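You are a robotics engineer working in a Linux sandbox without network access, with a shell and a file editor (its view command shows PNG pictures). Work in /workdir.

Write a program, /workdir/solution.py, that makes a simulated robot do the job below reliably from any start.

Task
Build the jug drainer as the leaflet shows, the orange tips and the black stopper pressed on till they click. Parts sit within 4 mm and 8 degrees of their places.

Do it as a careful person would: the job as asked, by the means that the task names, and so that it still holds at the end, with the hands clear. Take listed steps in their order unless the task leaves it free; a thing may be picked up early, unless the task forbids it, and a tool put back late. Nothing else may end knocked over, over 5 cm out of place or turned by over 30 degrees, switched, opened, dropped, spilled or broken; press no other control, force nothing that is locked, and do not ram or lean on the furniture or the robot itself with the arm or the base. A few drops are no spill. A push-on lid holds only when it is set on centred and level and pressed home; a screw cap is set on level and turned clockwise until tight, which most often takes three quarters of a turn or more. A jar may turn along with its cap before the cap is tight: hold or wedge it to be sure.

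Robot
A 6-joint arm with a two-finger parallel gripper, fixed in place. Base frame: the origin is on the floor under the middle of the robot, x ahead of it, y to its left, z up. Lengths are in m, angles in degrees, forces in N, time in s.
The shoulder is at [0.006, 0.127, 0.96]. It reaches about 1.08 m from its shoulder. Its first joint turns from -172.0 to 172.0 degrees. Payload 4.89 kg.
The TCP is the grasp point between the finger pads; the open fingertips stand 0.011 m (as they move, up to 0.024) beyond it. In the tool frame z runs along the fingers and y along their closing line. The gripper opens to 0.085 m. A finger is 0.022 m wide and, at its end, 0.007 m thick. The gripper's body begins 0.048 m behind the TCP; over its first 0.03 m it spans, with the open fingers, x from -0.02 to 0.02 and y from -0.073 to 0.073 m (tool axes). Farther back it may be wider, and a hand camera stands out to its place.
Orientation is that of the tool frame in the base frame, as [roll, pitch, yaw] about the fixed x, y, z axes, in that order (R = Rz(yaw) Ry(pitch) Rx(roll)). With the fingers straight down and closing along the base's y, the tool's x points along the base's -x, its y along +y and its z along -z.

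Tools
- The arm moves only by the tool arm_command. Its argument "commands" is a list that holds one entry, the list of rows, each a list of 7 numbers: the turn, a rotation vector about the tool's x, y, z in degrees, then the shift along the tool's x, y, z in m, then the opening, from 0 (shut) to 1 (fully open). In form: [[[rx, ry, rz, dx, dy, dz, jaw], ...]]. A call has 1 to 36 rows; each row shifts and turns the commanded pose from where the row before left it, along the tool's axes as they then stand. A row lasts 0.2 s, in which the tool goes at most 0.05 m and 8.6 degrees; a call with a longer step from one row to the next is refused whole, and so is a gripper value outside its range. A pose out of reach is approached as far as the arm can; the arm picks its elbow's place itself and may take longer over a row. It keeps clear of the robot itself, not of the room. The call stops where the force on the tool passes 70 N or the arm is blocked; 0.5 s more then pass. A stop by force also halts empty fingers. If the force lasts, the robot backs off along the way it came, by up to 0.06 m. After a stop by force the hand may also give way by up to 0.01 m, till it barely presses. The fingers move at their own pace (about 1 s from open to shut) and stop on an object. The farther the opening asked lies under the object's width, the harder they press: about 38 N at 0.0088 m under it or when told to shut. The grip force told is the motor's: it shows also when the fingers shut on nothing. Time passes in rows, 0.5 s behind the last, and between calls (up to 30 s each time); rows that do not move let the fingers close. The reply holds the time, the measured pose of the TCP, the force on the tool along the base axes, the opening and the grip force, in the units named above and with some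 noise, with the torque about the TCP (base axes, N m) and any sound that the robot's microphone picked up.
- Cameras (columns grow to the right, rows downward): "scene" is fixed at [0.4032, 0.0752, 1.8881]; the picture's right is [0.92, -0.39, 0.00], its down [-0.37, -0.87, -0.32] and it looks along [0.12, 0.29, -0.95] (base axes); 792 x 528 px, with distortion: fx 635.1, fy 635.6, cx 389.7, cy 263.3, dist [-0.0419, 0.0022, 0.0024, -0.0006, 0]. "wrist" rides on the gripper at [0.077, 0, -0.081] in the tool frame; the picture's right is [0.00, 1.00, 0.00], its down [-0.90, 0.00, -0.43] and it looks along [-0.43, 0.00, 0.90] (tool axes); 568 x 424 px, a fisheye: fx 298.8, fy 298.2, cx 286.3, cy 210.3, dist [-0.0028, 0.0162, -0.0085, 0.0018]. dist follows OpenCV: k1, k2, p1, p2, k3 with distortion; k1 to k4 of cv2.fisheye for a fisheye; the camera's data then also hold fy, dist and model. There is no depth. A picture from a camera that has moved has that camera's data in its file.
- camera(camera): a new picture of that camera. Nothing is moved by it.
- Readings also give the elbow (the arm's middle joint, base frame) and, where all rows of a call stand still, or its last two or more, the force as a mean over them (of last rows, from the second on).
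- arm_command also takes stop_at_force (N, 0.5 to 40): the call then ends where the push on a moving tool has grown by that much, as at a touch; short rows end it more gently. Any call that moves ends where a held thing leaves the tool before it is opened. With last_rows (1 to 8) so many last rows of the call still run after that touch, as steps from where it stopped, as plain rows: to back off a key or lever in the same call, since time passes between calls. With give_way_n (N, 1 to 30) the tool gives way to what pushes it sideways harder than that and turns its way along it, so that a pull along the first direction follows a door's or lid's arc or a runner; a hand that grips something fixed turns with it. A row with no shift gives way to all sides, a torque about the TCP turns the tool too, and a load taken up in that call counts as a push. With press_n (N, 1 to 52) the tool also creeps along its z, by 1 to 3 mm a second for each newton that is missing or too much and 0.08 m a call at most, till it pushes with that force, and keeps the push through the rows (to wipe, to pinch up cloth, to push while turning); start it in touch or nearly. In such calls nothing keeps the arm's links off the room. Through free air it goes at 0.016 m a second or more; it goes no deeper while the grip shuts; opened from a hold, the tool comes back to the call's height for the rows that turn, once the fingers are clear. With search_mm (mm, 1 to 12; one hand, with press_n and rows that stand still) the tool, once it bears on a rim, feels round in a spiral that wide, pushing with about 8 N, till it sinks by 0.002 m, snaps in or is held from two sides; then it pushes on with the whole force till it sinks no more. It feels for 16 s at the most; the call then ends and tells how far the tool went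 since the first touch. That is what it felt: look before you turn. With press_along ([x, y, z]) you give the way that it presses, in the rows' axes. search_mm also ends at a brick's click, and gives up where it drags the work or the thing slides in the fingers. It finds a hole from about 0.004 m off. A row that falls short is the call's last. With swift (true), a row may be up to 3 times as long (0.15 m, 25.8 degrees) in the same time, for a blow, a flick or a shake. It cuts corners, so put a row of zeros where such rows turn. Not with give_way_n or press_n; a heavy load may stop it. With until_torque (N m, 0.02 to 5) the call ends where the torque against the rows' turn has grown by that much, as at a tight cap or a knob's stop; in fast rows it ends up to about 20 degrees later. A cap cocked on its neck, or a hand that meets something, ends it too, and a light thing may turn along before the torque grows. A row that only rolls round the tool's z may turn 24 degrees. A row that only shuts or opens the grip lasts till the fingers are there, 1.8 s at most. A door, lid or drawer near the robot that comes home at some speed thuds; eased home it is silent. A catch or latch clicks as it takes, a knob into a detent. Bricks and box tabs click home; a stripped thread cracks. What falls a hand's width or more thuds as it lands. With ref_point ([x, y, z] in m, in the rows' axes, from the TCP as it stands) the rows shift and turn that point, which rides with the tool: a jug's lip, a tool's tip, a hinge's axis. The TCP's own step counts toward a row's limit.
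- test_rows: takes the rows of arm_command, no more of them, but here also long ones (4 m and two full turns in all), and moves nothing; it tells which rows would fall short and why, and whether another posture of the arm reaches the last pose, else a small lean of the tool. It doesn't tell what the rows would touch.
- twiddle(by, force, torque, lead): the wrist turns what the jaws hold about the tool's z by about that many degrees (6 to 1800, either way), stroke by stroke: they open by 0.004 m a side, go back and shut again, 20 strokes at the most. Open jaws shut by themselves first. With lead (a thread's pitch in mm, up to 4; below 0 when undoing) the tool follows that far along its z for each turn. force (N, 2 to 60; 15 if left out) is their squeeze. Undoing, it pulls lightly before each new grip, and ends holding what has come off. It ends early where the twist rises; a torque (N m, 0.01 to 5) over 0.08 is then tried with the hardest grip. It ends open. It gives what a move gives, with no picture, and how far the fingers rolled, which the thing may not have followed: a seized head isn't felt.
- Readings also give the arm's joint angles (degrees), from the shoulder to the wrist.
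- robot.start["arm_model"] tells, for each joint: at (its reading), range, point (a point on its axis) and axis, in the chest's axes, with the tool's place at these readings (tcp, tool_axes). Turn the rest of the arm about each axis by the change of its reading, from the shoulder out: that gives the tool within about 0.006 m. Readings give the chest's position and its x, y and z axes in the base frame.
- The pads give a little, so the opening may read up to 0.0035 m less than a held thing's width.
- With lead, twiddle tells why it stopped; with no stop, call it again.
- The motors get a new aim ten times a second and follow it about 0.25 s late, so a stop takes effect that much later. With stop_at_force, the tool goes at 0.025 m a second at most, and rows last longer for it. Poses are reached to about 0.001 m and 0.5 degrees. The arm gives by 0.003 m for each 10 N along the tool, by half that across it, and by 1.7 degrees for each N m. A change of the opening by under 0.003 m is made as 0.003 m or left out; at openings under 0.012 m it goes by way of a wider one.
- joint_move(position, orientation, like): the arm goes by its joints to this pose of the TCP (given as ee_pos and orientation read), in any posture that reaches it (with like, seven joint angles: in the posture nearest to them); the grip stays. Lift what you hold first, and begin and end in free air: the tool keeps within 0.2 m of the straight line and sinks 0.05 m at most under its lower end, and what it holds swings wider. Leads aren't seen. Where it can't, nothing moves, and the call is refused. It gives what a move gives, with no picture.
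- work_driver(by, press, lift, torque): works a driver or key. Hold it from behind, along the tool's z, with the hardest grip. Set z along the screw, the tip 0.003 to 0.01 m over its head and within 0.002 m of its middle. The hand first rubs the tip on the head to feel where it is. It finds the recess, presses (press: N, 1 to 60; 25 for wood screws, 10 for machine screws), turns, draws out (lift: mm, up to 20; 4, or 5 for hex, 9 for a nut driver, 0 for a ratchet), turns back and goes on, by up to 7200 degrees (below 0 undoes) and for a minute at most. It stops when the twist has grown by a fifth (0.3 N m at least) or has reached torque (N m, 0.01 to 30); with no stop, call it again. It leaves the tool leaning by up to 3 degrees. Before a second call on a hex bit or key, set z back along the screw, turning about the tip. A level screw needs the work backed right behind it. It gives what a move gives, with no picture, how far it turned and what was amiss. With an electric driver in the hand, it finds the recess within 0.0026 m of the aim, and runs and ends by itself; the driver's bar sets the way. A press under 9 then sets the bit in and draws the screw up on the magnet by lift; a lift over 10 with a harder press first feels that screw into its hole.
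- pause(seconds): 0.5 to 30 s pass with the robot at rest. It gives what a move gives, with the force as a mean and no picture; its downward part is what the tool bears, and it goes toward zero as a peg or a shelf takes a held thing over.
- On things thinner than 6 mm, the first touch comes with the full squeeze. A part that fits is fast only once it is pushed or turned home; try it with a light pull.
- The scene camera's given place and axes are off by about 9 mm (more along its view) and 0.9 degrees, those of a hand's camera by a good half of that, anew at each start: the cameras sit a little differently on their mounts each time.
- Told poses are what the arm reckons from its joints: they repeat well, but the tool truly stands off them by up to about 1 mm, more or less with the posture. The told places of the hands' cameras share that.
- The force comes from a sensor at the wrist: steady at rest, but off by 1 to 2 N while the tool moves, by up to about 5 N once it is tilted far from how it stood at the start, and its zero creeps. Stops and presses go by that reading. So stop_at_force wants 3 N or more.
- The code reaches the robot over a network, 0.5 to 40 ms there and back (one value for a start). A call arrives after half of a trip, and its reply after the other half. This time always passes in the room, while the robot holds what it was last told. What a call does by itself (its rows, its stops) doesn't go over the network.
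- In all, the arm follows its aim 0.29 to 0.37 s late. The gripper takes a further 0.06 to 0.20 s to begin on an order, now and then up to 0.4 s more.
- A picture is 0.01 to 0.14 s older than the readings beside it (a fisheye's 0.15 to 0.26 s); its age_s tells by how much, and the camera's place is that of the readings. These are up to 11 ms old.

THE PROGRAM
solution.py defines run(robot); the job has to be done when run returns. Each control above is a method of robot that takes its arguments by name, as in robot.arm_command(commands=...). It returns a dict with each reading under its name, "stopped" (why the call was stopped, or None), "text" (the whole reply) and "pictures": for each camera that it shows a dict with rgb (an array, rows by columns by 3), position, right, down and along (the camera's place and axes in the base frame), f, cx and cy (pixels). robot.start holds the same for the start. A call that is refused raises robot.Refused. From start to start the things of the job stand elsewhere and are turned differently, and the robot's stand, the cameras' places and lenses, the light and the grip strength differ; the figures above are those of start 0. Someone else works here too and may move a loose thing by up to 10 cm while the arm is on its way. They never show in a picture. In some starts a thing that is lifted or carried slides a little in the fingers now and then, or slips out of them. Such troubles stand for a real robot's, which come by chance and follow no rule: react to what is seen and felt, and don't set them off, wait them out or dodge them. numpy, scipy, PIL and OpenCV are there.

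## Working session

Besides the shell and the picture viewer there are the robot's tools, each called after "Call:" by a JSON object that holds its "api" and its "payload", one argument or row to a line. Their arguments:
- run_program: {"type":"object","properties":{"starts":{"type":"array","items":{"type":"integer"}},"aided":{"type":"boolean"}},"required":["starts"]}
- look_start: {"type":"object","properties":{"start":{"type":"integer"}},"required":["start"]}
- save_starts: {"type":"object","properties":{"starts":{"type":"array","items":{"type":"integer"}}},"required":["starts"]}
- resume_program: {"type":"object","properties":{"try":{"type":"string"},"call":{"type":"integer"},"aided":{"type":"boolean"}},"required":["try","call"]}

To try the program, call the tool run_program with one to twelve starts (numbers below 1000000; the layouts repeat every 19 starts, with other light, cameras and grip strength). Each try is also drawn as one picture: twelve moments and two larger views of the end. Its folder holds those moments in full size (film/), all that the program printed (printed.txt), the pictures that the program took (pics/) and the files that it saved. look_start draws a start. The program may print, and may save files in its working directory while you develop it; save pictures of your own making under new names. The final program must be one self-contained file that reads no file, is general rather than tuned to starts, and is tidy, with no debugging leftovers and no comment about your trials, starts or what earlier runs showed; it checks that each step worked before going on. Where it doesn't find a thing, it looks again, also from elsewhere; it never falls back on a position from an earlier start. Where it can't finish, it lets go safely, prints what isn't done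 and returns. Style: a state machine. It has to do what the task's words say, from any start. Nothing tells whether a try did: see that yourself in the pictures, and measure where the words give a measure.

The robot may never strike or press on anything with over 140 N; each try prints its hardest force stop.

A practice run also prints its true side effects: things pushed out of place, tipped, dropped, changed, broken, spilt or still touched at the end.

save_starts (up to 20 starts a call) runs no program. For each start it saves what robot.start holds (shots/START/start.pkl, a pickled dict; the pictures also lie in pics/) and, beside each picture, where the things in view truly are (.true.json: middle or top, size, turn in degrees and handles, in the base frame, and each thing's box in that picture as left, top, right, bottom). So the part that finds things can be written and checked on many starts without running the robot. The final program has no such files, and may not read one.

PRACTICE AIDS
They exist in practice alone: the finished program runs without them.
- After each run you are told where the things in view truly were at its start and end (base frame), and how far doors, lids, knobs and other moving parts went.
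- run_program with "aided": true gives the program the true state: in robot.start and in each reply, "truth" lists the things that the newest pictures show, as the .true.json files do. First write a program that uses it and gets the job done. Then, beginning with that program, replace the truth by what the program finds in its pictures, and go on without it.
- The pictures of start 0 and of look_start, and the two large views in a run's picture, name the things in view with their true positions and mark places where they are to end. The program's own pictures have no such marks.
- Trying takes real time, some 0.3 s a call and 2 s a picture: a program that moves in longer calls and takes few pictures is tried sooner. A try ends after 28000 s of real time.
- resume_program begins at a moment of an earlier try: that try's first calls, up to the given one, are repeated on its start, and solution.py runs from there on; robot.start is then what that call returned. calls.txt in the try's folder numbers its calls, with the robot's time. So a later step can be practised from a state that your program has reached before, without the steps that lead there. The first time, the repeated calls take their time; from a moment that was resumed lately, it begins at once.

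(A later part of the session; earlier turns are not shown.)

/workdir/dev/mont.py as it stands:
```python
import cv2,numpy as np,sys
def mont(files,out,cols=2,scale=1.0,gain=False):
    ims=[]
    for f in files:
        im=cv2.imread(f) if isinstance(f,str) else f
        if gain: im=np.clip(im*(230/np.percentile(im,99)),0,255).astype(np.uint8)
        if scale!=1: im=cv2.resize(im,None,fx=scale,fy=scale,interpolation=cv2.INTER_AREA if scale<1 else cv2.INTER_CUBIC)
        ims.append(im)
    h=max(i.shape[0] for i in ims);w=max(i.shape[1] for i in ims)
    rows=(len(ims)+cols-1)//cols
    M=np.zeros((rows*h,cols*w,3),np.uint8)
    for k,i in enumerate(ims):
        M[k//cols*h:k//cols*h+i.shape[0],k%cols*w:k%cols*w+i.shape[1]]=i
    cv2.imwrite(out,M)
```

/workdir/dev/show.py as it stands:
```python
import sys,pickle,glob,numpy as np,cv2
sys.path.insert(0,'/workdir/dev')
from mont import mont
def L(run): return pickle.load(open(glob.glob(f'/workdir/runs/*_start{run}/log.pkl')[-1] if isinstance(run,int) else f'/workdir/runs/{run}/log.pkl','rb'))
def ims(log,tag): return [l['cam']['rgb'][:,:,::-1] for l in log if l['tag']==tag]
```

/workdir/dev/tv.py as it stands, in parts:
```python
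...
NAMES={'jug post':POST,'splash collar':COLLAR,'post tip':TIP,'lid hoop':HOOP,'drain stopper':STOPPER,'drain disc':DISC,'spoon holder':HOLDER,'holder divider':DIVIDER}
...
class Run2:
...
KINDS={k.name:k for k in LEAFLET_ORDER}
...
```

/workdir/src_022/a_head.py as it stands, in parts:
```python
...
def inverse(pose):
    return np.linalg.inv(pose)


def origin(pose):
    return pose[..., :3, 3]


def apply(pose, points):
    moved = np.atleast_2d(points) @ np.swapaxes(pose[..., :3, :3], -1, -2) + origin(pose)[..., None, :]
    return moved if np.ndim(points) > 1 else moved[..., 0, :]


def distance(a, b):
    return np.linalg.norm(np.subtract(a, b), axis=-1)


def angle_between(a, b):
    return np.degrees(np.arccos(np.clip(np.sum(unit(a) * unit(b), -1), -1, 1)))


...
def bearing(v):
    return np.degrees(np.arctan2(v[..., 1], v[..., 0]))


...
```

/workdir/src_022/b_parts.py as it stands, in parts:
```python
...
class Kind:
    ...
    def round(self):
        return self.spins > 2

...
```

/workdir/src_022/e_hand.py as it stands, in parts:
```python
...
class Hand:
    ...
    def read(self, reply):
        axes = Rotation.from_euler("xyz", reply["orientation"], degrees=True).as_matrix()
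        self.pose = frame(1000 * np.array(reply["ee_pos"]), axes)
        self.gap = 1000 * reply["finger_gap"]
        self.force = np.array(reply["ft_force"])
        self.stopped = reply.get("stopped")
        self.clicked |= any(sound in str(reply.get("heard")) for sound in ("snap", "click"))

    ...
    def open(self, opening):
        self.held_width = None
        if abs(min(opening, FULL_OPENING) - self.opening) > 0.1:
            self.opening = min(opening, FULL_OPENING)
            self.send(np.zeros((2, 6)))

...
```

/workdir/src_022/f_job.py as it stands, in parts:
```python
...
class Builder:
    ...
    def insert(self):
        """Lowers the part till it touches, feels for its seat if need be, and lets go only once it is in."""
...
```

View /workdir/view/a.png

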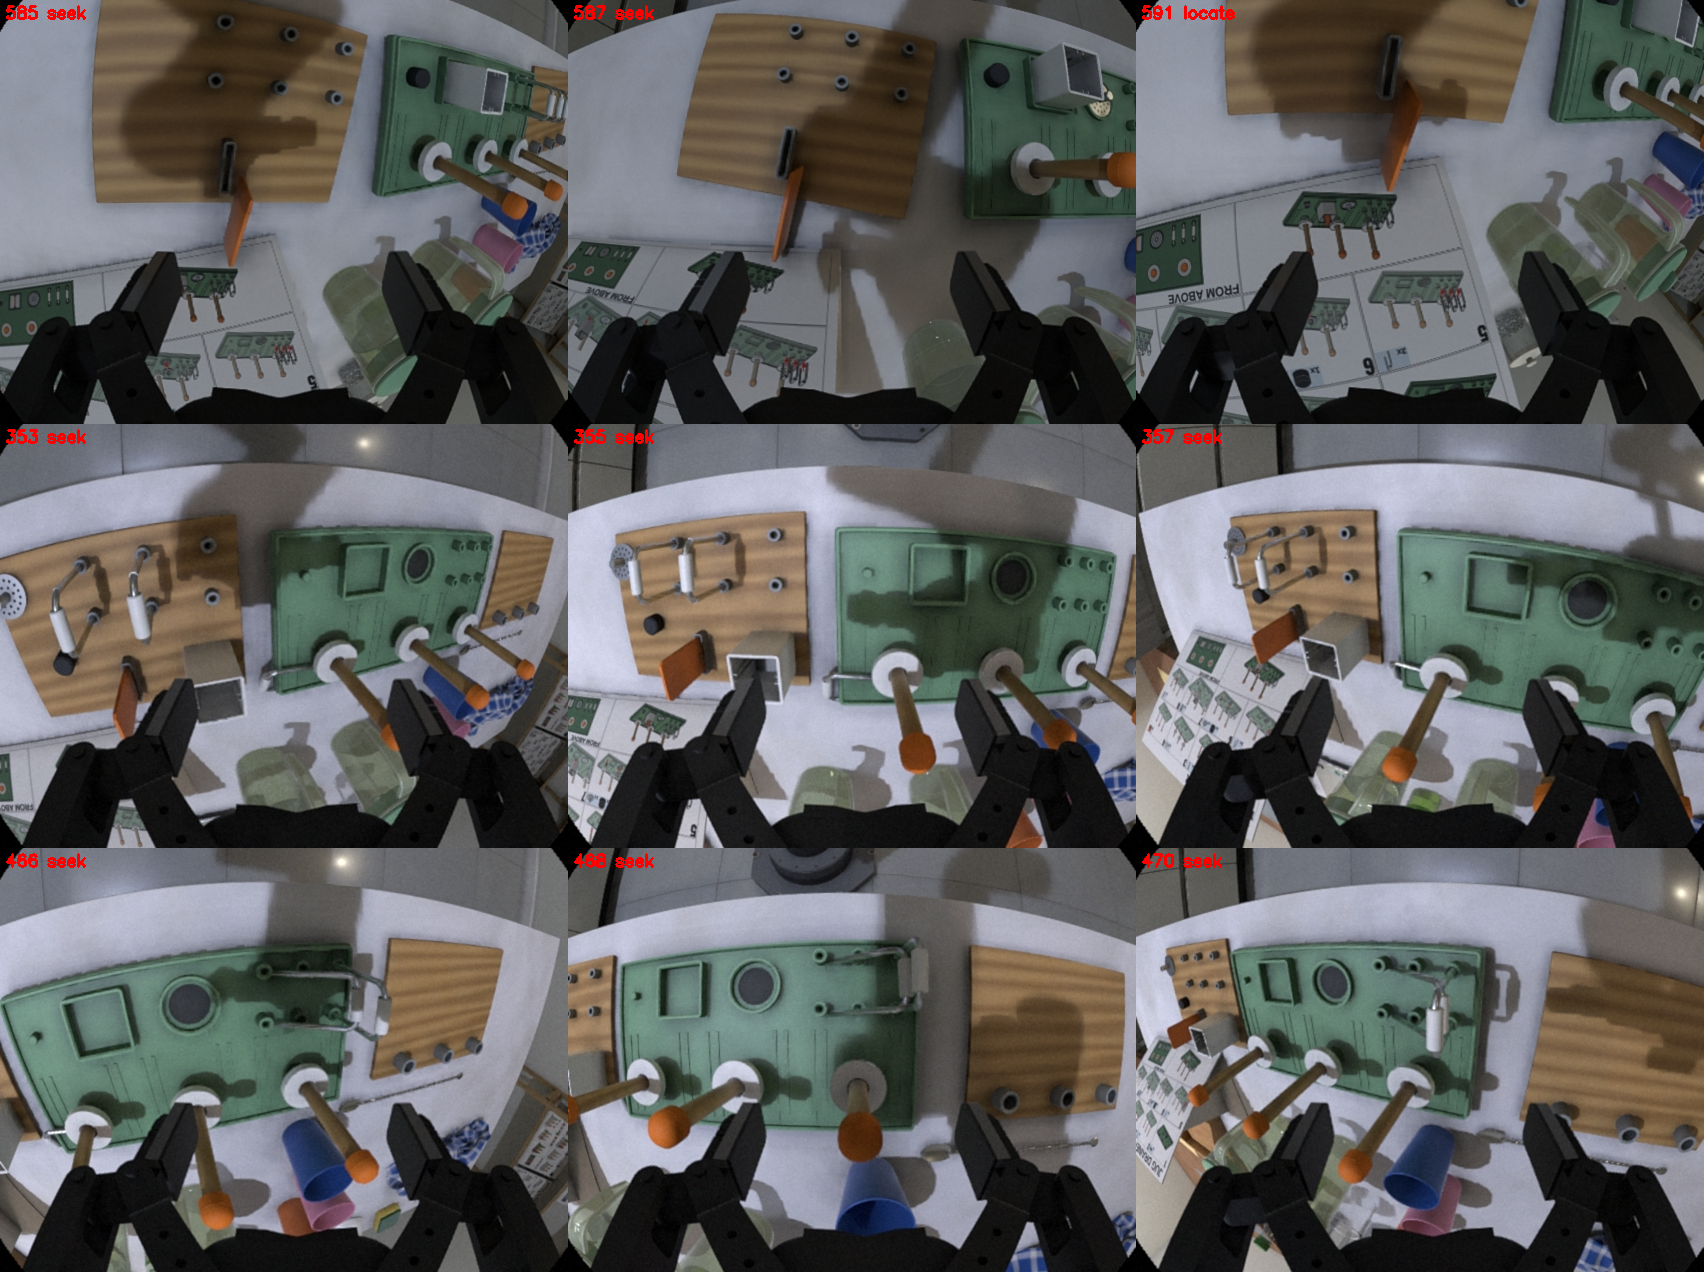

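```bash
cd /workdir; cat dev/t20.py; sed -n 1,200p dev/t11.py | head -40; python - <<'E'
import sys;sys.path.insert(0,'dev')
from show import L
g=L('023_start63');l=[l for l in g if l['tag']=='seek'][3];print([t for t in l['truth'] if 'hoop' in t['name']])
E
```

```text
# replay the first seek after each drop
exec(open('/workdir/dev/tv.py').read())
def tru(ls,k,near):
    c=[t for l in ls for t in l['truth'] or [] if NAMES.get(t['name']) is k]
    return min(c,key=lambda t:distance(np.array(t['centre'])*1000,near)) if c else None
for name in sys.argv[1:]:
    only=None
    if ':' in name: name,only=name.split(':');only=[int(x) for x in only.split(',')]
    r=Run2(name);S=[l for l in r.log if l['tag']=='state']
    for p,s,n in zip(S,S[1:],S[2:]):
        if s['name']!='seek' or (p['name']!='recover' if only is None else s['call'] not in only): continue
        ls=[l for l in r.log if l['tag']=='seek' and s['call']<l['call']<=n['call']][:3];b=state(r,'seek',s['call']);ps=[r.pic(l) for l in ls];it=iter(ps)
        b.look_at=lambda *a,**k:next(it);b.rise_clear=lambda:0;t0=time.time();k=b.kind;part=b.part;was=part.middle
        if part.source is None: part.source=np.zeros(3)
        nxt=b.seek().__name__;K=inverse(b.kit)
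        if part.pose is None: print(name,s['call'],k.name,'NOT FOUND; truth',[(apply(K,np.array(t['centre'])*1000).round().tolist(),t['tilt']) for t in ls[1]['truth'] if NAMES.get(t['name']) is k],'from',apply(K,was).round(),'%.0fs'%(time.time()-t0),flush=True);continue
        t=tru(ls,k,part.middle);e=t and distance(part.middle,np.array(t['centre'])*1000)
        print(name,s['call'],k.name,apply(K,part.middle).round(),'tilt %.0f'%angle_between(part.pose[:3,2],Z),t and '/%d err %.0f'%(t['tilt'],e),'m %.2f'%match(k,part.pose[None],[r.pic(l) for l in ls],2)[0],'%.0fs'%(time.time()-t0),'' if t and e<6 else '<<<<',flush=True)
# replay locate / verify / inspect perception on logged pictures
exec(open('/workdir/dev/tv.py').read())
def tru(ls,k,near):
    c=[t for l in ls for t in l['truth'] or [] if NAMES.get(t['name']) is k]
    if not c: return None
    return min(c,key=lambda t:distance(np.array(t['centre'])*1000,near))
def rep(k,part,ls):
    t=tru(ls,k,part.middle)
    return 'tilt %.0f'%angle_between(part.pose[:3,2],Z)+('/%d err %s'%(t['tilt'],(part.middle-np.array(t['centre'])*1000).round(1)) if t else '')
def bad(k,part,ls):
    t=tru(ls,k,part.middle);a=angle_between(part.pose[:3,2],Z)
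    return not t or distance(part.middle,np.array(t['centre'])*1000)>1.8 or min(abs(a-t['tilt']),abs(180-a-t['tilt']) if k.reversible else 99)>3
mode=sys.argv[1]
for name in sys.argv[2:]:
    r=Run2(name);S=[l for l in r.log if l['tag']=='state'];sc={}
    for s,n in zip(S,S[1:]+[dict(call=1e9)]):
        if s['name']!=mode: continue
        ls=[l for l in r.log if l['tag']==mode and s['call']<l['call']<=n['call']];b=state(r,mode,s['call']);ps=[r.pic(l) for l in ls]
        if not ps: continue
        b.look_closely=lambda part:ps;k=b.kind
        if mode=='inspect':
            print(name,[(p.kind.name,b.sits(p,p.seat,ps[:3]),match(p.kind.crown,p.pose[None],ps[:3],1.5).round(2)[0],rep(p.kind,p,ls)) for p in b.parts if p.seat is not None and (p.kind is not POST)]);continue
        nxt=getattr(b,mode)().__name__;sh=k if mode=='locate' else k.crown;m=match(sh,b.part.pose[None],ps,1.5)[0];a=agreement(sh,b.part.pose,ps)
        if bad(k,b.part,ls) or (nxt!='pick' if mode=='locate' else b.part.seat is None): print(name,s['call'],k.name,nxt,b.part.seat,rep(k,b.part,ls),'m %.2f a %.2f'%(m,a),flush=True) if mode=='locate' or b.part.seat is None or (tru(ls,k,b.part.middle) or {}).get('tilt',0)%180>6 else 0
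        else: sc.setdefault(k.name,[]).append(100*likeness(sh,b.part.pose,ps))
    if sc: print(name,' '.join(k+' %d'%min(v) for k,v in sc.items()),flush=True)
[{'name': 'lid hoop', 'centre': [0.629, 0.191, 0.764], 'size': [0.012, 0.06, 0.091], 'yaw': 135.0, 'tilt': 0, 'foot_top_z': [0.719, 0.81]}, {'name': 'lid hoop', 'centre': [0.587, 0.233, 0.764], 'size': [0.012, 0.06, 0.091], 'yaw': 135.0, 'tilt': 0, 'foot_top_z': [0.719, 0.81]}, {'name': 'lid hoop', 'centre': [0.586, 0.445, 0.725], 'size': [0.012, 0.06, 0.091], 'yaw': -139.0, 'tilt': 90, 'foot_top_z': [0.706, 0.745]}]
```

```bash
cd /workdir; python dev/v.py 023_start67 331 760| cut -c1-400; python dev/v.py 023_start67 912 1000| cut -c1-400
```

```text
hoop 0: |LOCAT331 [231. -71.6 54.5] tilt 1 ERR [-0. -0.1 1.4]/ 0 |PICK335 c0.3T w 58 lean 1->0 gap 57.8 [-0. 0. 63.3] |CARRY342 DROPPED at [-19. -59.9 119.4] EXC Slipped err [476.7 349.5 830.3] self.carry_to(shift((self.kind.entry - self.kind.let_go + 20) * Z) @ s |RECOV344 |SEEK347 [18.8 -59.3 32.5] tilt 94 ERR [0.6 0. -0.6]/ 97
hoop 0: |LOCAT355 [18. -60.2 36.2] tilt 100 ERR [-0.6 -0.1 3.1]/ 97 |PICK361 c6.0T w 58 lean 40->60 gap 57.8 [18.7 0. 63.6] |CARRY370 |ALIGN373 slip [5.1 0. -2.2] [0.1 -5. 0.3] goal z 800.0 |INSER377 F z 810.8 |ALIGN379 slip [1.4 0. -0.4] [0.1 -4.3 0.2] goal z 795.9 |INSER381 F z 810.5 F z 811.3 F z 810.3 F z 811.4 F z 811.1 |ALIGN395 slip [0.8 -0. -0.6] [-0.2 -3.5 -0.2] goal z 795.4 |INSER399 F z
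hoop 0: |LOCAT412 [-243.1 90. 44.7] tilt 132 ERR [-69.2 -31.8 39.6]/ 89 |SEEK419 [-213.7 161. 7. ] tilt 88 ERR [0.8 -0.2 1.9]/ 89
hoop 0: |LOCAT426 [-214.2 163. 4.6] tilt 89 ERR [1.9 1.6 -0.5]/ 89 |PICK432 > 436 {12} F [-0.2, 0.5, 1.8] z 819.8 EXC Blocked err [474.5 630.8 819.8] hand.travel(shift(55 * Z) @ plan.start @ plan.grip, self.terrain(), ma |BACK_436
hoop 0: |INSPE437
hoop 0: |LOCAT444 [-214.1 163.5 4.6] tilt 89 ERR [2.2 1.9 -0.5]/ 89 |PICK451 > 455 {12} F [-0.3, 0.5, 1.7] z 819.4 EXC Blocked err [474.9 630.5 819.4] hand.travel(shift(55 * Z) @ plan.start @ plan.grip, self.terrain(), ma |BACK_455
hoop 0: |INSPE456
hoop 0: |LOCAT463 [-214.3 163.1 4.6] tilt 89 ERR [1.8 1.8 -0.5]/ 89 |PICK470 > 474 {12} F [-0.6, 0.5, 1.2] z 818.0 EXC Blocked err [474.7 630.7 818. ] hand.travel(shift(55 * Z) @ plan.start @ plan.grip, self.terrain(), ma |BACK_474
hoop 0: |INSPE475
hoop 0: |LOCAT482 [-213.9 163.7 4.6] tilt 89 ERR [2.6 1.9 -0.5]/ 89 |PICK489 F z 741.8 c17.2F w 12 lean 3->8 gap 10.9 [-27.4 4.6 85.1] |SET_D501
hoop 0: |INSPE509
hoop 0: |LOCAT517 [570.6 1.1 4.6] tilt 88 ERR [0.4 -0.5 0.5]/ 88 |PICK523 c6.1T w 58 lean 28->60 gap 57.8 [20.3 0. 64.5] |CARRY530 |ALIGN533 slip [0.2 0. 0. ] [0.1 0.4 0.2] goal z 795.5 |INSER535 F z 808.3 |ALIGN537 slip [-0. 0. 0.2] [0.2 1.7 0.4] goal z 795.2 |INSER539 F z 807.7 F z 807.7 F z 810.6 F z 810.3 F z 810.5 |ALIGN553 slip [0. 0. 0.3] [0.1 0.5 0.3] goal z 795.2 |INSER557 F z 807.8 > 559
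hoop 0: |LOCAT571 [-158.3 -57.1 66.5] tilt 5 ERR [2. 1.9 1.3]/ 4 |VERIF575 [-157.9 -59.5 65.5] tilt 7 ERR [0.6 -0.2 0.4]/ 4 seat 0
hoop 0: |INSPE579
hoop 1: |LOCAT586 [291.1 -73.4 54.5] tilt 1 ERR [0.5 -0.5 1.4]/ 0 |PICK590 c0.2T w 58 lean 1->0 gap 57.8 [0. 0. 63.8] |CARRY597 DROPPED at [15.4 -62.3 120.2] EXC Slipped err [500.1 324.2 831.1] self.carry_to(shift((self.kind.entry - self.kind.let_go + 20) * Z) @ s |RECOV599 |SEEK602
hoop 1: |SURVE610
hoop 1: |LOCAT631 [350.9 -75.5 54.5] tilt 1 ERR [0.8 0. 1.4]/ 0 |PICK635 c0.2T w 58 lean 1->0 gap 57.8 [0. -0. 64.] |CARRY642 |ALIGN645 slip [-0.2 -0. 0. ] [0.7 0.5 0. ] goal z 794.8 |INSER647 F z 794.6 > 649 {P8, } {} [-0.7, -0.6, 7.0] z 794.5 |VERIF652 [-118.1 -57.8 65. ] tilt 1 ERR [0.8 0.9 0.9]/ 0 seat 1
hoop 1: |INSPE658
hoop 2: |SURVE665
hoop 2: |SURVE686
hoop 2: |SURVE708
hoop 2: |SURVE730
hoop 2: |LOCAT752 [48. -103.9 11.5] tilt 94 ERR [3.5 4.6 -9.7]/ 105 |PICK758 c8.9F w 12 lean 7->2 gap 11.6 [-20.6 8.1 85. ]

divider 0: |LOCAT912 [338.6 33.5 54. ] tilt 3 ERR [3.3 0.9 0.9]/ 3 |PICK916 c0.3T w 45 lean 3->0 gap 45.2 [-0. 0. 89.4] |CARRY923 DROPPED at [307.6 20.7 201.6] EXC Slipped err [770. 184.8 912.5] self.carry_to(shift((self.kind.entry - self.kind.let_go + 20) * Z) @ s |RECOV925 |SEEK928 [375.3 -53.7 19.1] tilt 90 ERR [0.5 0.2 1. ]/ 90
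divider 0: |LOCAT936 [375.5 -53.3 18.9] tilt 88 ERR [0.8 0.4 0.8]/ 90 |PICK942 EXC Blocked err [736.4 67.4 798.4] self.release() |BACK_950
divider 0: |INSPE951
divider 0: |LOCAT959 [389.1 -59.3 11. ] tilt 88 ERR [0.7 0.7 0.9]/ 90 |PICK965 c8.8T w 45 lean 43->45 gap 57.8 [21.8 0. 93.8]
divider 0: |INSPE973
divider 0: |LOCAT981 [404.5 -56.4 11. ] tilt 87 ERR [0.9 0.3 0.9]/ 90 |PICK987 c6.6T w 45 lean 35->53 gap 44.9 [21.2 0. 88.9] |CARRY994 |ALIGN999 slip [0.8 0.1 0.1] [0.3 -0. 0.4] goal z 824.3
```

```bash
cd /workdir; cat > dev/t43.py <<'E'
exec(open('/workdir/dev/tv.py').read())
for a in sys.argv[1:]:
    n,lo,hi=a.split(':');r=Run2(n);ims=[]
    for j,l in enumerate(r.log):
        if l['tag']!='align' or not int(lo)<=l['call']<=int(hi): continue
        k=KINDS[l['kind']];nx=[x for x in r.log[j:] if x['tag']=='state'][0]['snap'];T=l['tool']@inverse(nx['plan']['grip'])
        t=min([t for t in l['truth'] if NAMES.get(t['name']) is k],key=lambda t:distance(np.array(t['centre'])*1000,apply(T,k.middle)))
        B=[t for t in l['truth'] if 'base' in t['name']];B=B and (np.array(B[0]['centre'])*1000-origin(nx['base']))@nx['kit'][:3,:3]
        print(n,l['call'],'lean %.0f'%angle_between(l['tool'][:3,2],-Z),'tilt %.1f/%d'%(angle_between(T[:3,2],Z),t['tilt']),'true-meas',((np.array(t['centre'])*1000-apply(T,k.middle))@nx['kit'][:3,:3]).round(1),'yaw %.1f/%s base %.1f'%(bearing(T[:3,0]),t['yaw'],bearing(nx['base'][:3,0])),'base true-meas',np.round(B,1)[:2],'foot',apply(inverse(nx['kit']),origin(T)).round(1))
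E
python dev/t43.py 023_start67:370:400 023_start67:530:560 023_start61:470:520 023_start66:440:520
```

```text
023_start67 374 lean 60 tilt 5.0/4 true-meas [-1.5  0.3  4.4] yaw -43.3/141.0 base -43.2 base true-meas [-0.1 -0.2] foot [-160.   -53.5   51.4]
023_start67 376 lean 56 tilt 1.2/1 true-meas [-1.2  0.5  4.4] yaw -43.2/141.0 base -43.2 base true-meas [-0.1 -0.2] foot [-155.9  -54.1   39.2]
023_start67 380 lean 55 tilt 0.8/2 true-meas [-1.8  0.5 -0.5] yaw -43.2/141.0 base -43.2 base true-meas [ 0.  -0.3] foot [-153.7  -54.1   44.2]
023_start67 396 lean 56 tilt 0.6/1 true-meas [-1.1  0.5 -0.2] yaw -43.1/141.0 base -43.1 base true-meas [ 0.1 -0.4] foot [-161.   -54.8   44.8]
023_start67 398 lean 56 tilt 0.7/1 true-meas [-1.3  0.1  0.1] yaw -43.1/141.0 base -43.1 base true-meas [ 0.1 -0.4] foot [-154.5  -55.3   44.5]
023_start67 534 lean 60 tilt 0.3/0 true-meas [-0.9 -0.1 -0.4] yaw -43.0/139.0 base -43.2 base true-meas [-0.3 -0.1] foot [-154.3  -54.2   57. ]
023_start67 538 lean 61 tilt 1.2/0 true-meas [-1.1 -0.1  0.1] yaw -43.0/139.0 base -43.2 base true-meas [-0.2 -0.1] foot [-154.2  -54.6   43.6]
023_start67 554 lean 62 tilt 1.3/2 true-meas [-0.6  0.  -0.3] yaw -43.3/138.0 base -43.2 base true-meas [-0.3 -0.3] foot [-161.5  -53.9   43.9]
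023_start67 556 lean 60 tilt 0.5/0 true-meas [-0.4  0.2 -0.8] yaw -42.8/139.0 base -43.2 base true-meas [-0.3 -0.3] foot [-154.7  -54.6   43.4]
023_start61 489 lean 60 tilt 4.5/3 true-meas [-0.4 -0.3  0.2] yaw 137.3/-41.0 base -42.6 base true-meas [-0.4  0.7] foot [-85.5 -55.6  54.6]
023_start61 491 lean 56 tilt 0.3/1 true-meas [-0.9  0.6 -0.3] yaw 137.4/-41.0 base -42.6 base true-meas [-0.4  0.7] foot [-81.  -53.6  43.9]
023_start61 495 lean 55 tilt 0.6/2 true-meas [-0.8  0.2 -0.6] yaw 137.5/-41.0 base -42.6 base true-meas [-0.1  0.8] foot [-80.4 -54.5  44.2]
023_start61 511 lean 56 tilt 1.2/0 true-meas [-0.7  0.  -0.2] yaw 137.7/-41.0 base -42.6 base true-meas [0.  0.7] foot [-77.1 -55.5  44.8]
023_start61 513 lean 55 tilt 0.2/1 true-meas [-1.6  0.4 -0.1] yaw 137.2/-41.0 base -42.6 base true-meas [0.  0.7] foot [-81.6 -55.   44.7]
023_start66 469 lean 45 tilt 1.4/2 true-meas [-1.  -0.6 -3.4] yaw -45.2/-46.0 base -45.3 base true-meas [-0.5 -0.6] foot [-159.2  -53.3   56.8]
023_start66 502 lean 0 tilt 0.5/0 true-meas [ 0.2 -0.5 -2.4] yaw -45.2/135.0 base -45.3 base true-meas [ 0.6 -0.4] foot [-122.2  -52.4   54.7]
```

```bash
cd /workdir; wc -l src/*.py; ls dev runs | head -150
```

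```text
   99 src/a_head.py
  256 src/b_parts.py
  403 src/c_vision.py
  249 src/d_plan.py
  125 src/e_hand.py
  569 src/f_job.py
 1701 total
dev:
aided.py
b.py
basegeo.py
basegeo2.py
cal0.npy
colours.pkl
e1.py
e2.py
e3.py
ed.py
edge.py
geo.py
h_drop.py
h_survey.py
lib.py
mk.sh
mont.py
p.py
q.py
recal0.pkl
recal1.pkl
s.py
show.py
slides.py
t.py
t1.py
t10.py
t11.py
t12.py
t13.py
t14.py
t15.py
t16.py
t17.py
t18.py
t19.py
t2.py
t20.py
t21.py
t22.py
t23.py
t24.py
t25.py
t26.py
t27.py
t28.py
t29.py
t3.py
t30.py
t31.py
t32.py
t33.py
t34.py
t35.py
t36.py
t37.py
t38.py
t39.py
t4.py
t40.py
t41.py
t42.py
t43.py
t5.py
t6.py
t7.py
t8.py
t9.py
tv.py
v.py
y_dev.py

runs:
002_start1
003_start0
004_start0
005_start0
006_start0
007_start6
008_start1
008_start18
008_start2
008_start9
009_start10
009_start11
009_start12
009_start13
009_start14
009_start15
009_start19
009_start3
009_start4
009_start5
009_start7
009_start8
010_start0
010_start3
011_start3
012_start3
012_start5
012_start6
012_start9
013_start3
013_start5
013_start6
013_start9
014_start1
014_start11
014_start2
014_start4
014_start7
014_start8
015_start20
015_start21
015_start22
015_start23
015_start24
015_start25
015_start26
015_start27
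016_start28
016_start29
016_start30
016_start31
016_start32
016_start33
016_start34
016_start35
016_start36
016_start37
016_start38
016_start39
017_start40
017_start41
017_start42
017_start43
017_start44
017_start45
017_start46
018_start0
019_start45
020_start47
020_start48
020_start49
020_start50
020_start51
020_start52
020_start53
021_start48
```

```bash
cd /workdir; cat src/a_head.py src/b_parts.py
```

```text
"""Builds the jug drainer, step by step as its leaflet shows.

Lengths are in mm and angles in degrees. A pose is a 4 x 4 matrix, in the robot's base frame
unless it is said otherwise; most functions also take whole stacks of poses.
"""
from copy import deepcopy
from dataclasses import dataclass, replace
from functools import cached_property
from itertools import product

import cv2
import numpy as np
from scipy.spatial.transform import Rotation

X, Y, Z = np.eye(3)


# ---------------------------------------------------------------- poses

def unit(v):
    return v / (np.linalg.norm(v, axis=-1, keepdims=True) + 1e-12)


def shift(offset):
    offset = np.asarray(offset, float)
    pose = np.tile(np.eye(4), offset.shape[:-1] + (1, 1))
    pose[..., :3, 3] = offset
    return pose


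def turn(axis, angle=1.0):
    """The turn about an axis through the origin; without an angle, by a rotation vector."""
    vector = np.asarray(axis, float) * np.asarray(angle, float)[..., None]
    pose = shift(np.zeros(vector.shape))
    matrices = Rotation.from_rotvec(vector.reshape(-1, 3), degrees=True).as_matrix()
    pose[..., :3, :3] = matrices.reshape(vector.shape + (3,))
    return pose


def frame(origin, axes):
    """The pose with this origin whose axes are the columns of a nearly orthogonal matrix."""
    pose = shift(origin)
    pose[:3, :3] = Rotation.from_matrix(axes).as_matrix()
    return pose


def nudge(steps):
    """Poses from six numbers each: a shift and a rotation vector."""
    return shift(steps[..., :3]) @ turn(steps[..., 3:])


def inverse(pose):
    return np.linalg.inv(pose)


def origin(pose):
    return pose[..., :3, 3]


def apply(pose, points):
    moved = np.atleast_2d(points) @ np.swapaxes(pose[..., :3, :3], -1, -2) + origin(pose)[..., None, :]
    return moved if np.ndim(points) > 1 else moved[..., 0, :]


def distance(a, b):
    return np.linalg.norm(np.subtract(a, b), axis=-1)


def angle_between(a, b):
    return np.degrees(np.arccos(np.clip(np.sum(unit(a) * unit(b), -1), -1, 1)))


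def rotation_vector(start, end):
    """The turn from one pose to another, about the axes of the first."""
    return Rotation.from_matrix(start[:3, :3].T @ end[:3, :3]).as_rotvec(degrees=True)


def bearing(v):
    return np.degrees(np.arctan2(v[..., 1], v[..., 0]))


def wrap(angle):
    return (angle + 180) % 360 - 180


def grid(*axes):
    """All combinations of the given values, one in each row."""
    return np.stack(np.meshgrid(*axes, indexing="ij"), -1).reshape(-1, len(axes)).astype(float)


def best(pairs):
    """Of (score, thing) pairs, the one with the highest score."""
    return max(pairs, key=lambda pair: pair[0], default=(-np.inf, None))


def ramp(value, zero, one):
    return np.clip((value - zero) / (one - zero), 0, 1)


# ---------------------------------------------------------------- the kit

BOARD, WOOD, ORANGE, WHITE, BLACK, GREEN, RIM, SHINY, STEEL, HOLED = range(10)


def ring(radius, z, x=0.0, y=0.0, count=24):
    angles = np.arange(count) * 2 * np.pi / count
    return np.c_[x + radius * np.cos(angles), y + radius * np.sin(angles), np.full(count, z)]


def lathe(*profile):
    """The corners of a round body, from (radius, height) pairs."""
    return np.vstack([ring(radius, z) for radius, z in profile])


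def rod(start, end, radius):
    axis = unit(np.subtract(end, start))
    rim = ring(radius, 0, count=12) @ np.array([X, np.cross(axis, X), axis])
    return np.vstack([rim + start, rim + end])


def slab(half_x, half_y, heights, bevel=0.0, x=0.0, y=0.0):
    """The corners of a box with bevelled upright edges; with one height, of a flat polygon."""
    corners = [grid([-a, a], [-b, b], heights) for a, b in ((half_x - bevel, half_y), (half_x, half_y - bevel))]
    return np.vstack(corners) + (x, y, 0)


@dataclass
class Piece:
    """A convex piece of a part, or a flat mark on it that shows from one side only."""
    corners: np.ndarray
    material: int
    facing: np.ndarray = None
    hollow: bool = False

    def material_from(self, eye):
        """The holes in a piece show only from above; otherwise it is bare steel."""
        return STEEL if self.material == HOLED and unit(eye)[2] < 0.7 else self.material


@dataclass
class Hold:
    """A way to grip a part: the pads close along an axis on a line of contact."""
    axis: np.ndarray
    width: float
    line: tuple
    aims: tuple
    slant: float = 0
    cost: float = 0


@dataclass
class Telltale:
    """Spots on one face that tell a pose from its twin of the same outline: the light ones
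    outshine the dark ones by more than the margin only in the true pose."""
    twin: np.ndarray
    facing: np.ndarray
    light: np.ndarray
    dark: np.ndarray
    margin: float


@dataclass(eq=False)
class Kind:
    """A kind of part. Its origin is the middle of its foot, and its z points up when it is built in."""
    name: str
    pieces: list
    seats: list = ()
    holds: list = ()
    makeshifts: list = ()
    rests: list = ()
    topples_upright: tuple = ()
    spins: int = 24
    reversible: bool = False
    entry: float = 0
    let_go: float = 0
    clicks: bool = False
    checked_above: float = -np.inf
    hidden_below: float = -np.inf
    jig: list = ()
    telltales: list = ()
    holes: tuple = None
    least_score: float = 0.45

    @cached_property
    def corners(self):
        return np.vstack([piece.corners for piece in self.pieces])

    @cached_property
    def middle(self):
        return (self.corners.min(0) + self.corners.max(0)) / 2

    @cached_property
    def radius(self):
        return distance(self.corners, self.middle).max()

    @property
    def round(self):
        return self.spins > 2

    @property
    def leanings(self):
        """The tilts at which it may come to rest on or against something."""
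        step = 15 if self.radius > 30 else 30
        return sorted({*self.rests, *range(0, 91 if self.reversible else 181, step)})

    @cached_property
    def flip(self):
        return shift(self.middle) @ turn(Y, 180) @ shift(-self.middle)

    @cached_property
    def crown(self):
        """The upper part of it, by which it is checked once it is built in."""
        return replace(self, hidden_below=self.checked_above)

    @cached_property
    def inverted(self):
        solid = [piece for piece in self.pieces if piece.facing is None]
        return replace(self, pieces=[replace(piece, corners=apply(self.flip, piece.corners)) for piece in solid])

    @cached_property
    def surface(self):
        return self.templates[::29, :, :3].reshape(-1, 3)

    def outline(self, eye, count):
        """Points along the edges that show from the eye, their outward normals and their materials."""
        ahead = unit(self.middle - eye)
        across = unit(np.cross(ahead, X if abs(ahead[0]) < 0.8 else Y))
        plane = np.c_[across, np.cross(ahead, across)]
        loops = []
        for number, piece in enumerate(self.pieces):
            rays = piece.corners - eye
            if piece.facing is None or unit(rays.mean(0)) @ piece.facing < -0.3:
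                flat = rays @ plane / np.maximum(rays @ ahead, 1)[:, None]
                hull = cv2.convexHull(1000 * flat.astype(np.float32), returnPoints=False).ravel()
                starts, ends = rays[hull], rays[np.roll(hull, -1)]
                normals = unit(np.cross(ends, starts))
                loops.append((number, starts, ends, normals, distance(flat[hull], flat[np.roll(hull, -1)])))
        spacing = sum(loop[-1].sum() for loop in loops) / count
        found = []
        for number, starts, ends, normals, lengths in loops:
            piece = self.pieces[number]
            along = np.interp(np.arange(spacing / 2, lengths.sum(), spacing),
                              np.r_[0, lengths.cumsum()], np.arange(len(lengths) + 1))
            edge = np.minimum(along.astype(int), len(lengths) - 1)
            rays = starts[edge] + (along - edge)[:, None] * (ends - starts)[edge]
            shown = rays[:, 2] + eye[2] > self.hidden_below
            for other, _, _, walls, _ in loops:
                if other != number and piece.facing is None and self.pieces[other].facing is None:
                    shown &= (rays @ walls.T).max(1) > 0.5
            outward = normals[edge] * (-1 if piece.hollow else 1)
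            found.append(np.c_[rays + eye, outward, np.full(len(rays), piece.material_from(eye))][shown])
        found = np.vstack(found)
        return found[:, :3], found[:, 3:6], found[:, 6].astype(int)

    @cached_property
    def templates(self):
        """Outlines with equally many points, from every 15 degrees of latitude and longitude.
        Short edges get more than their share of the points, so that the ends of a long part count."""
        table = []
        for down, around in np.radians(grid(np.arange(7.5, 180, 15), np.arange(-172.5, 180, 15))):
            eye = 300 * np.array([np.sin(down) * np.cos(around), np.sin(down) * np.sin(around), np.cos(down)])
            points, normals, materials = self.outline(self.middle + eye * max(1, self.radius / 100), 240)
            shares = np.cumsum((np.maximum(normals @ normals.T, 0) ** 8).sum(1) ** -0.5)
            chosen = np.searchsorted(shares, (np.arange(40) + 0.5) / 40 * shares[-1])
            table.append(np.c_[points, normals, materials][chosen])
        return np.array(table, np.float32)


def upright_line(low, high):
    return (0, 0, low), (0, 0, high)


def radial_line(inner, outer, z):
    return (inner, 0, z), (outer, 0, z)


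def socket_marks(x, y, z, inner, outer):
    return [Piece(ring(outer, z, x, y), RIM, Z), Piece(ring(inner, z, x, y), RIM, Z, hollow=True)]


BOARD_HEIGHT = 9
FLOOR = 20
POST_SOCKETS = [(118, 45), (0, 45), (-118, 45)]
HOOP_SOCKETS = [(-155, -54), (-118, -54), (-81, -54)]
WELL, FRAME, PEG = (-12, -54), (76, -54), (148, -54)

TRAY = Kind("base", [Piece(slab(180, 100, [0, 24], 3), GREEN)], spins=2)
BASE = Kind("base", [
    *[mark for x, y in POST_SOCKETS for mark in socket_marks(x, y, 43.2, 8.1, 13.8)],
    *[mark for x, y in HOOP_SOCKETS for leg in (-26, 26) for mark in socket_marks(x, y + leg, 34.6, 3.2, 7.3)],
    *socket_marks(*WELL, 26.7, 24.5, 28.7),
    Piece(slab(30.7, 30.7, [33.2], 2, *FRAME), RIM, Z),
    Piece(slab(26.4, 26.4, [33.2], 1, *FRAME), RIM, Z, hollow=True),
    Piece(lathe((4.1, FLOOR), (4.1, 30)) + (*PEG, 0), GREEN)], spins=1)

POST = Kind(
    "post", [Piece(lathe((8, 0), (8, 140)), WOOD), Piece(lathe((5, 140), (5, 150)), WOOD)],
    seats=[(x, y, FLOOR) for x, y in POST_SOCKETS], entry=24, checked_above=90, least_score=0.52,
    jig=[lathe((14.5, 0), (14.5, 25))],
    holds=[Hold(Y, 16, upright_line(0, 140), (0.8, 0.65), slant=25)],
    makeshifts=[Hold(Y, 16, upright_line(0, 140), (0.5, 0.35, 0.2, 0.07, 0.93))], rests=(0, 77, 90, 103))
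COLLAR = Kind(
    "collar", [Piece(lathe((26, 0), (26, 10)), WHITE),
               Piece(ring(9.5, 10), WHITE, Z, hollow=True), Piece(ring(9.5, 0), WHITE, -Z, hollow=True)],
    seats=[(x, y, 44) for x, y in POST_SOCKETS], entry=126, let_go=68, reversible=True, least_score=0.55,
    holds=[Hold(Y, 52, upright_line(0, 10), (0.5,))],
    makeshifts=[Hold(Z, 10, radial_line(10, 26, 5), (0.5,))], rests=(0, 90))
TIP = Kind(
    "orange tip", [Piece(lathe((12, 0), (12, 14), (11.1, 17.1), (8.5, 19.7), (4.6, 21.4), (0.5, 22)), ORANGE)],
    seats=[(x, y, FLOOR + 140) for x, y in POST_SOCKETS], entry=10, clicks=True,
    holds=[Hold(Y, 24, upright_line(0, 14), (0.5,))], makeshifts=[Hold(Z, 22, radial_line(-4, 4, 11), (0.5,), cost=2)],
    rests=(0, 90, 180), topples_upright=(15, 30))
HOOP = Kind(
    "hoop", [Piece(rod((0, -16, 85), (0, 16, 85), 6), WHITE),
             *[Piece(rod((0, side * y0, z0), (0, side * y1, z1), 3), SHINY) for side in (-1, 1)
               for y0, z0, y1, z1 in ((26, 0, 26, 76), (26, 76, 23.4, 82.4), (23.4, 82.4, 16, 85))]],
    seats=[(x, y, FLOOR) for x, y in HOOP_SOCKETS], entry=15, checked_above=18, spins=2, least_score=0.6,
    jig=[lathe((7.5, 0), (7.5, 15)) + side * 26 * Y for side in (-1, 1)],
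    holds=[Hold(Y, 58, upright_line(0, 71), (1, 0.88, 0.75)),
           Hold(X, 12, ((0, -16, 85), (0, 16, 85)), (0.5,), cost=1)],
    makeshifts=[Hold(Z, 12, ((0, -16, 85), (0, 16, 85)), (0.5, 0.25, 0.75)),
                Hold(Y, 6, ((0, 26, 0), (0, 26, 71)), (0.75, 0.9, 0.6, 0.45, 0.3, 0.15))], rests=(0, 88))
STOPPER = Kind(
    "stopper", [Piece(lathe((12, 0), (12, 17), (10, 19)), BLACK)],
    seats=[(*PEG, FLOOR)], entry=10, clicks=True, least_score=0.65,
    telltales=[Telltale(shift(19 * Z) @ turn(Y, 180), -Z, ring(7.5, 0), ring(2, 0), 0.08)],
    holds=[Hold(Y, 24, upright_line(0, 17), (0.6,))], makeshifts=[Hold(Z, 19, radial_line(-9, 9, 9.5), (0.5,))],
    rests=(0, 90, 180), topples_upright=(15, 30))
DISC = Kind(
    "drain disc", [Piece(lathe((24, 0), (24, 4)), HOLED), Piece(lathe((5.5, 4), (5.5, 26)), STEEL),
                   Piece(ring(5.5, 26), STEEL, Z)],
    seats=[(*WELL, FLOOR)], entry=8, holes=(16, 17.7, 4),
    holds=[Hold(Y, 11, upright_line(5, 26), (0.6,)), Hold(Y, 48, upright_line(0, 4), (0.5,), cost=1)],
    makeshifts=[Hold(Z, 4, radial_line(10, 24, 2), (0.6,))], rests=(0, 132), topples_upright=(15, 30))
HOLDER = Kind(
    "spoon holder", [Piece(slab(26, 26, [0, 70], 2), WHITE), Piece(slab(26, 26, [70], 2), WHITE, Z),
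                     Piece(slab(23.4, 23.4, [70], 1), WHITE, Z, hollow=True)],
    seats=[(*FRAME, FLOOR)], entry=13.5, checked_above=15, spins=2, least_score=0.5,
    telltales=[Telltale(shift(70 * Z) @ turn(Y, 180), Z, slab(24.7, 24.7, [70], 15), slab(17, 17, [70], 9), 0.15),
               Telltale(turn(Z, 90), Z, grid([-3.6, 3.6], [-21.5, -20.5, 20.5, 21.5], [68.5]),
                        grid([-7, 0, 7], [-21.5, -20.5, 20.5, 21.5], [68.5]), 0.1)],
    holds=[Hold(axis, 52, upright_line(0, 70), (0.8, 0.65)) for axis in (X, Y)],
    makeshifts=[*[Hold(axis, 52, upright_line(0, 70), (0.5, 0.3, 0.12, 0.9)) for axis in (X, Y)],
                Hold(Z, 70, radial_line(-26, 26, 35), (0.5, 0.15, 0.85))],
    rests=(0, 90, 180), topples_upright=(12,))
DIVIDER = Kind(
    "divider", [Piece(slab(2, 22.5, [0, 90]), ORANGE)],
    seats=[(*FRAME, FLOOR + 4)], entry=66, checked_above=70, spins=2, reversible=True, least_score=0.38,
    jig=[slab(8, 28, [0, 12])],
    holds=[Hold(Y, 45, upright_line(0, 90), (0.9, 0.8)), Hold(X, 4, upright_line(0, 90), (0.9,), cost=1)],
    makeshifts=[Hold(Y, 45, upright_line(0, 90), (0.5, 0.65))], rests=(0, 90))

LEAFLET_ORDER = [POST, COLLAR, TIP, HOOP, STOPPER, DISC, HOLDER, DIVIDER]
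```

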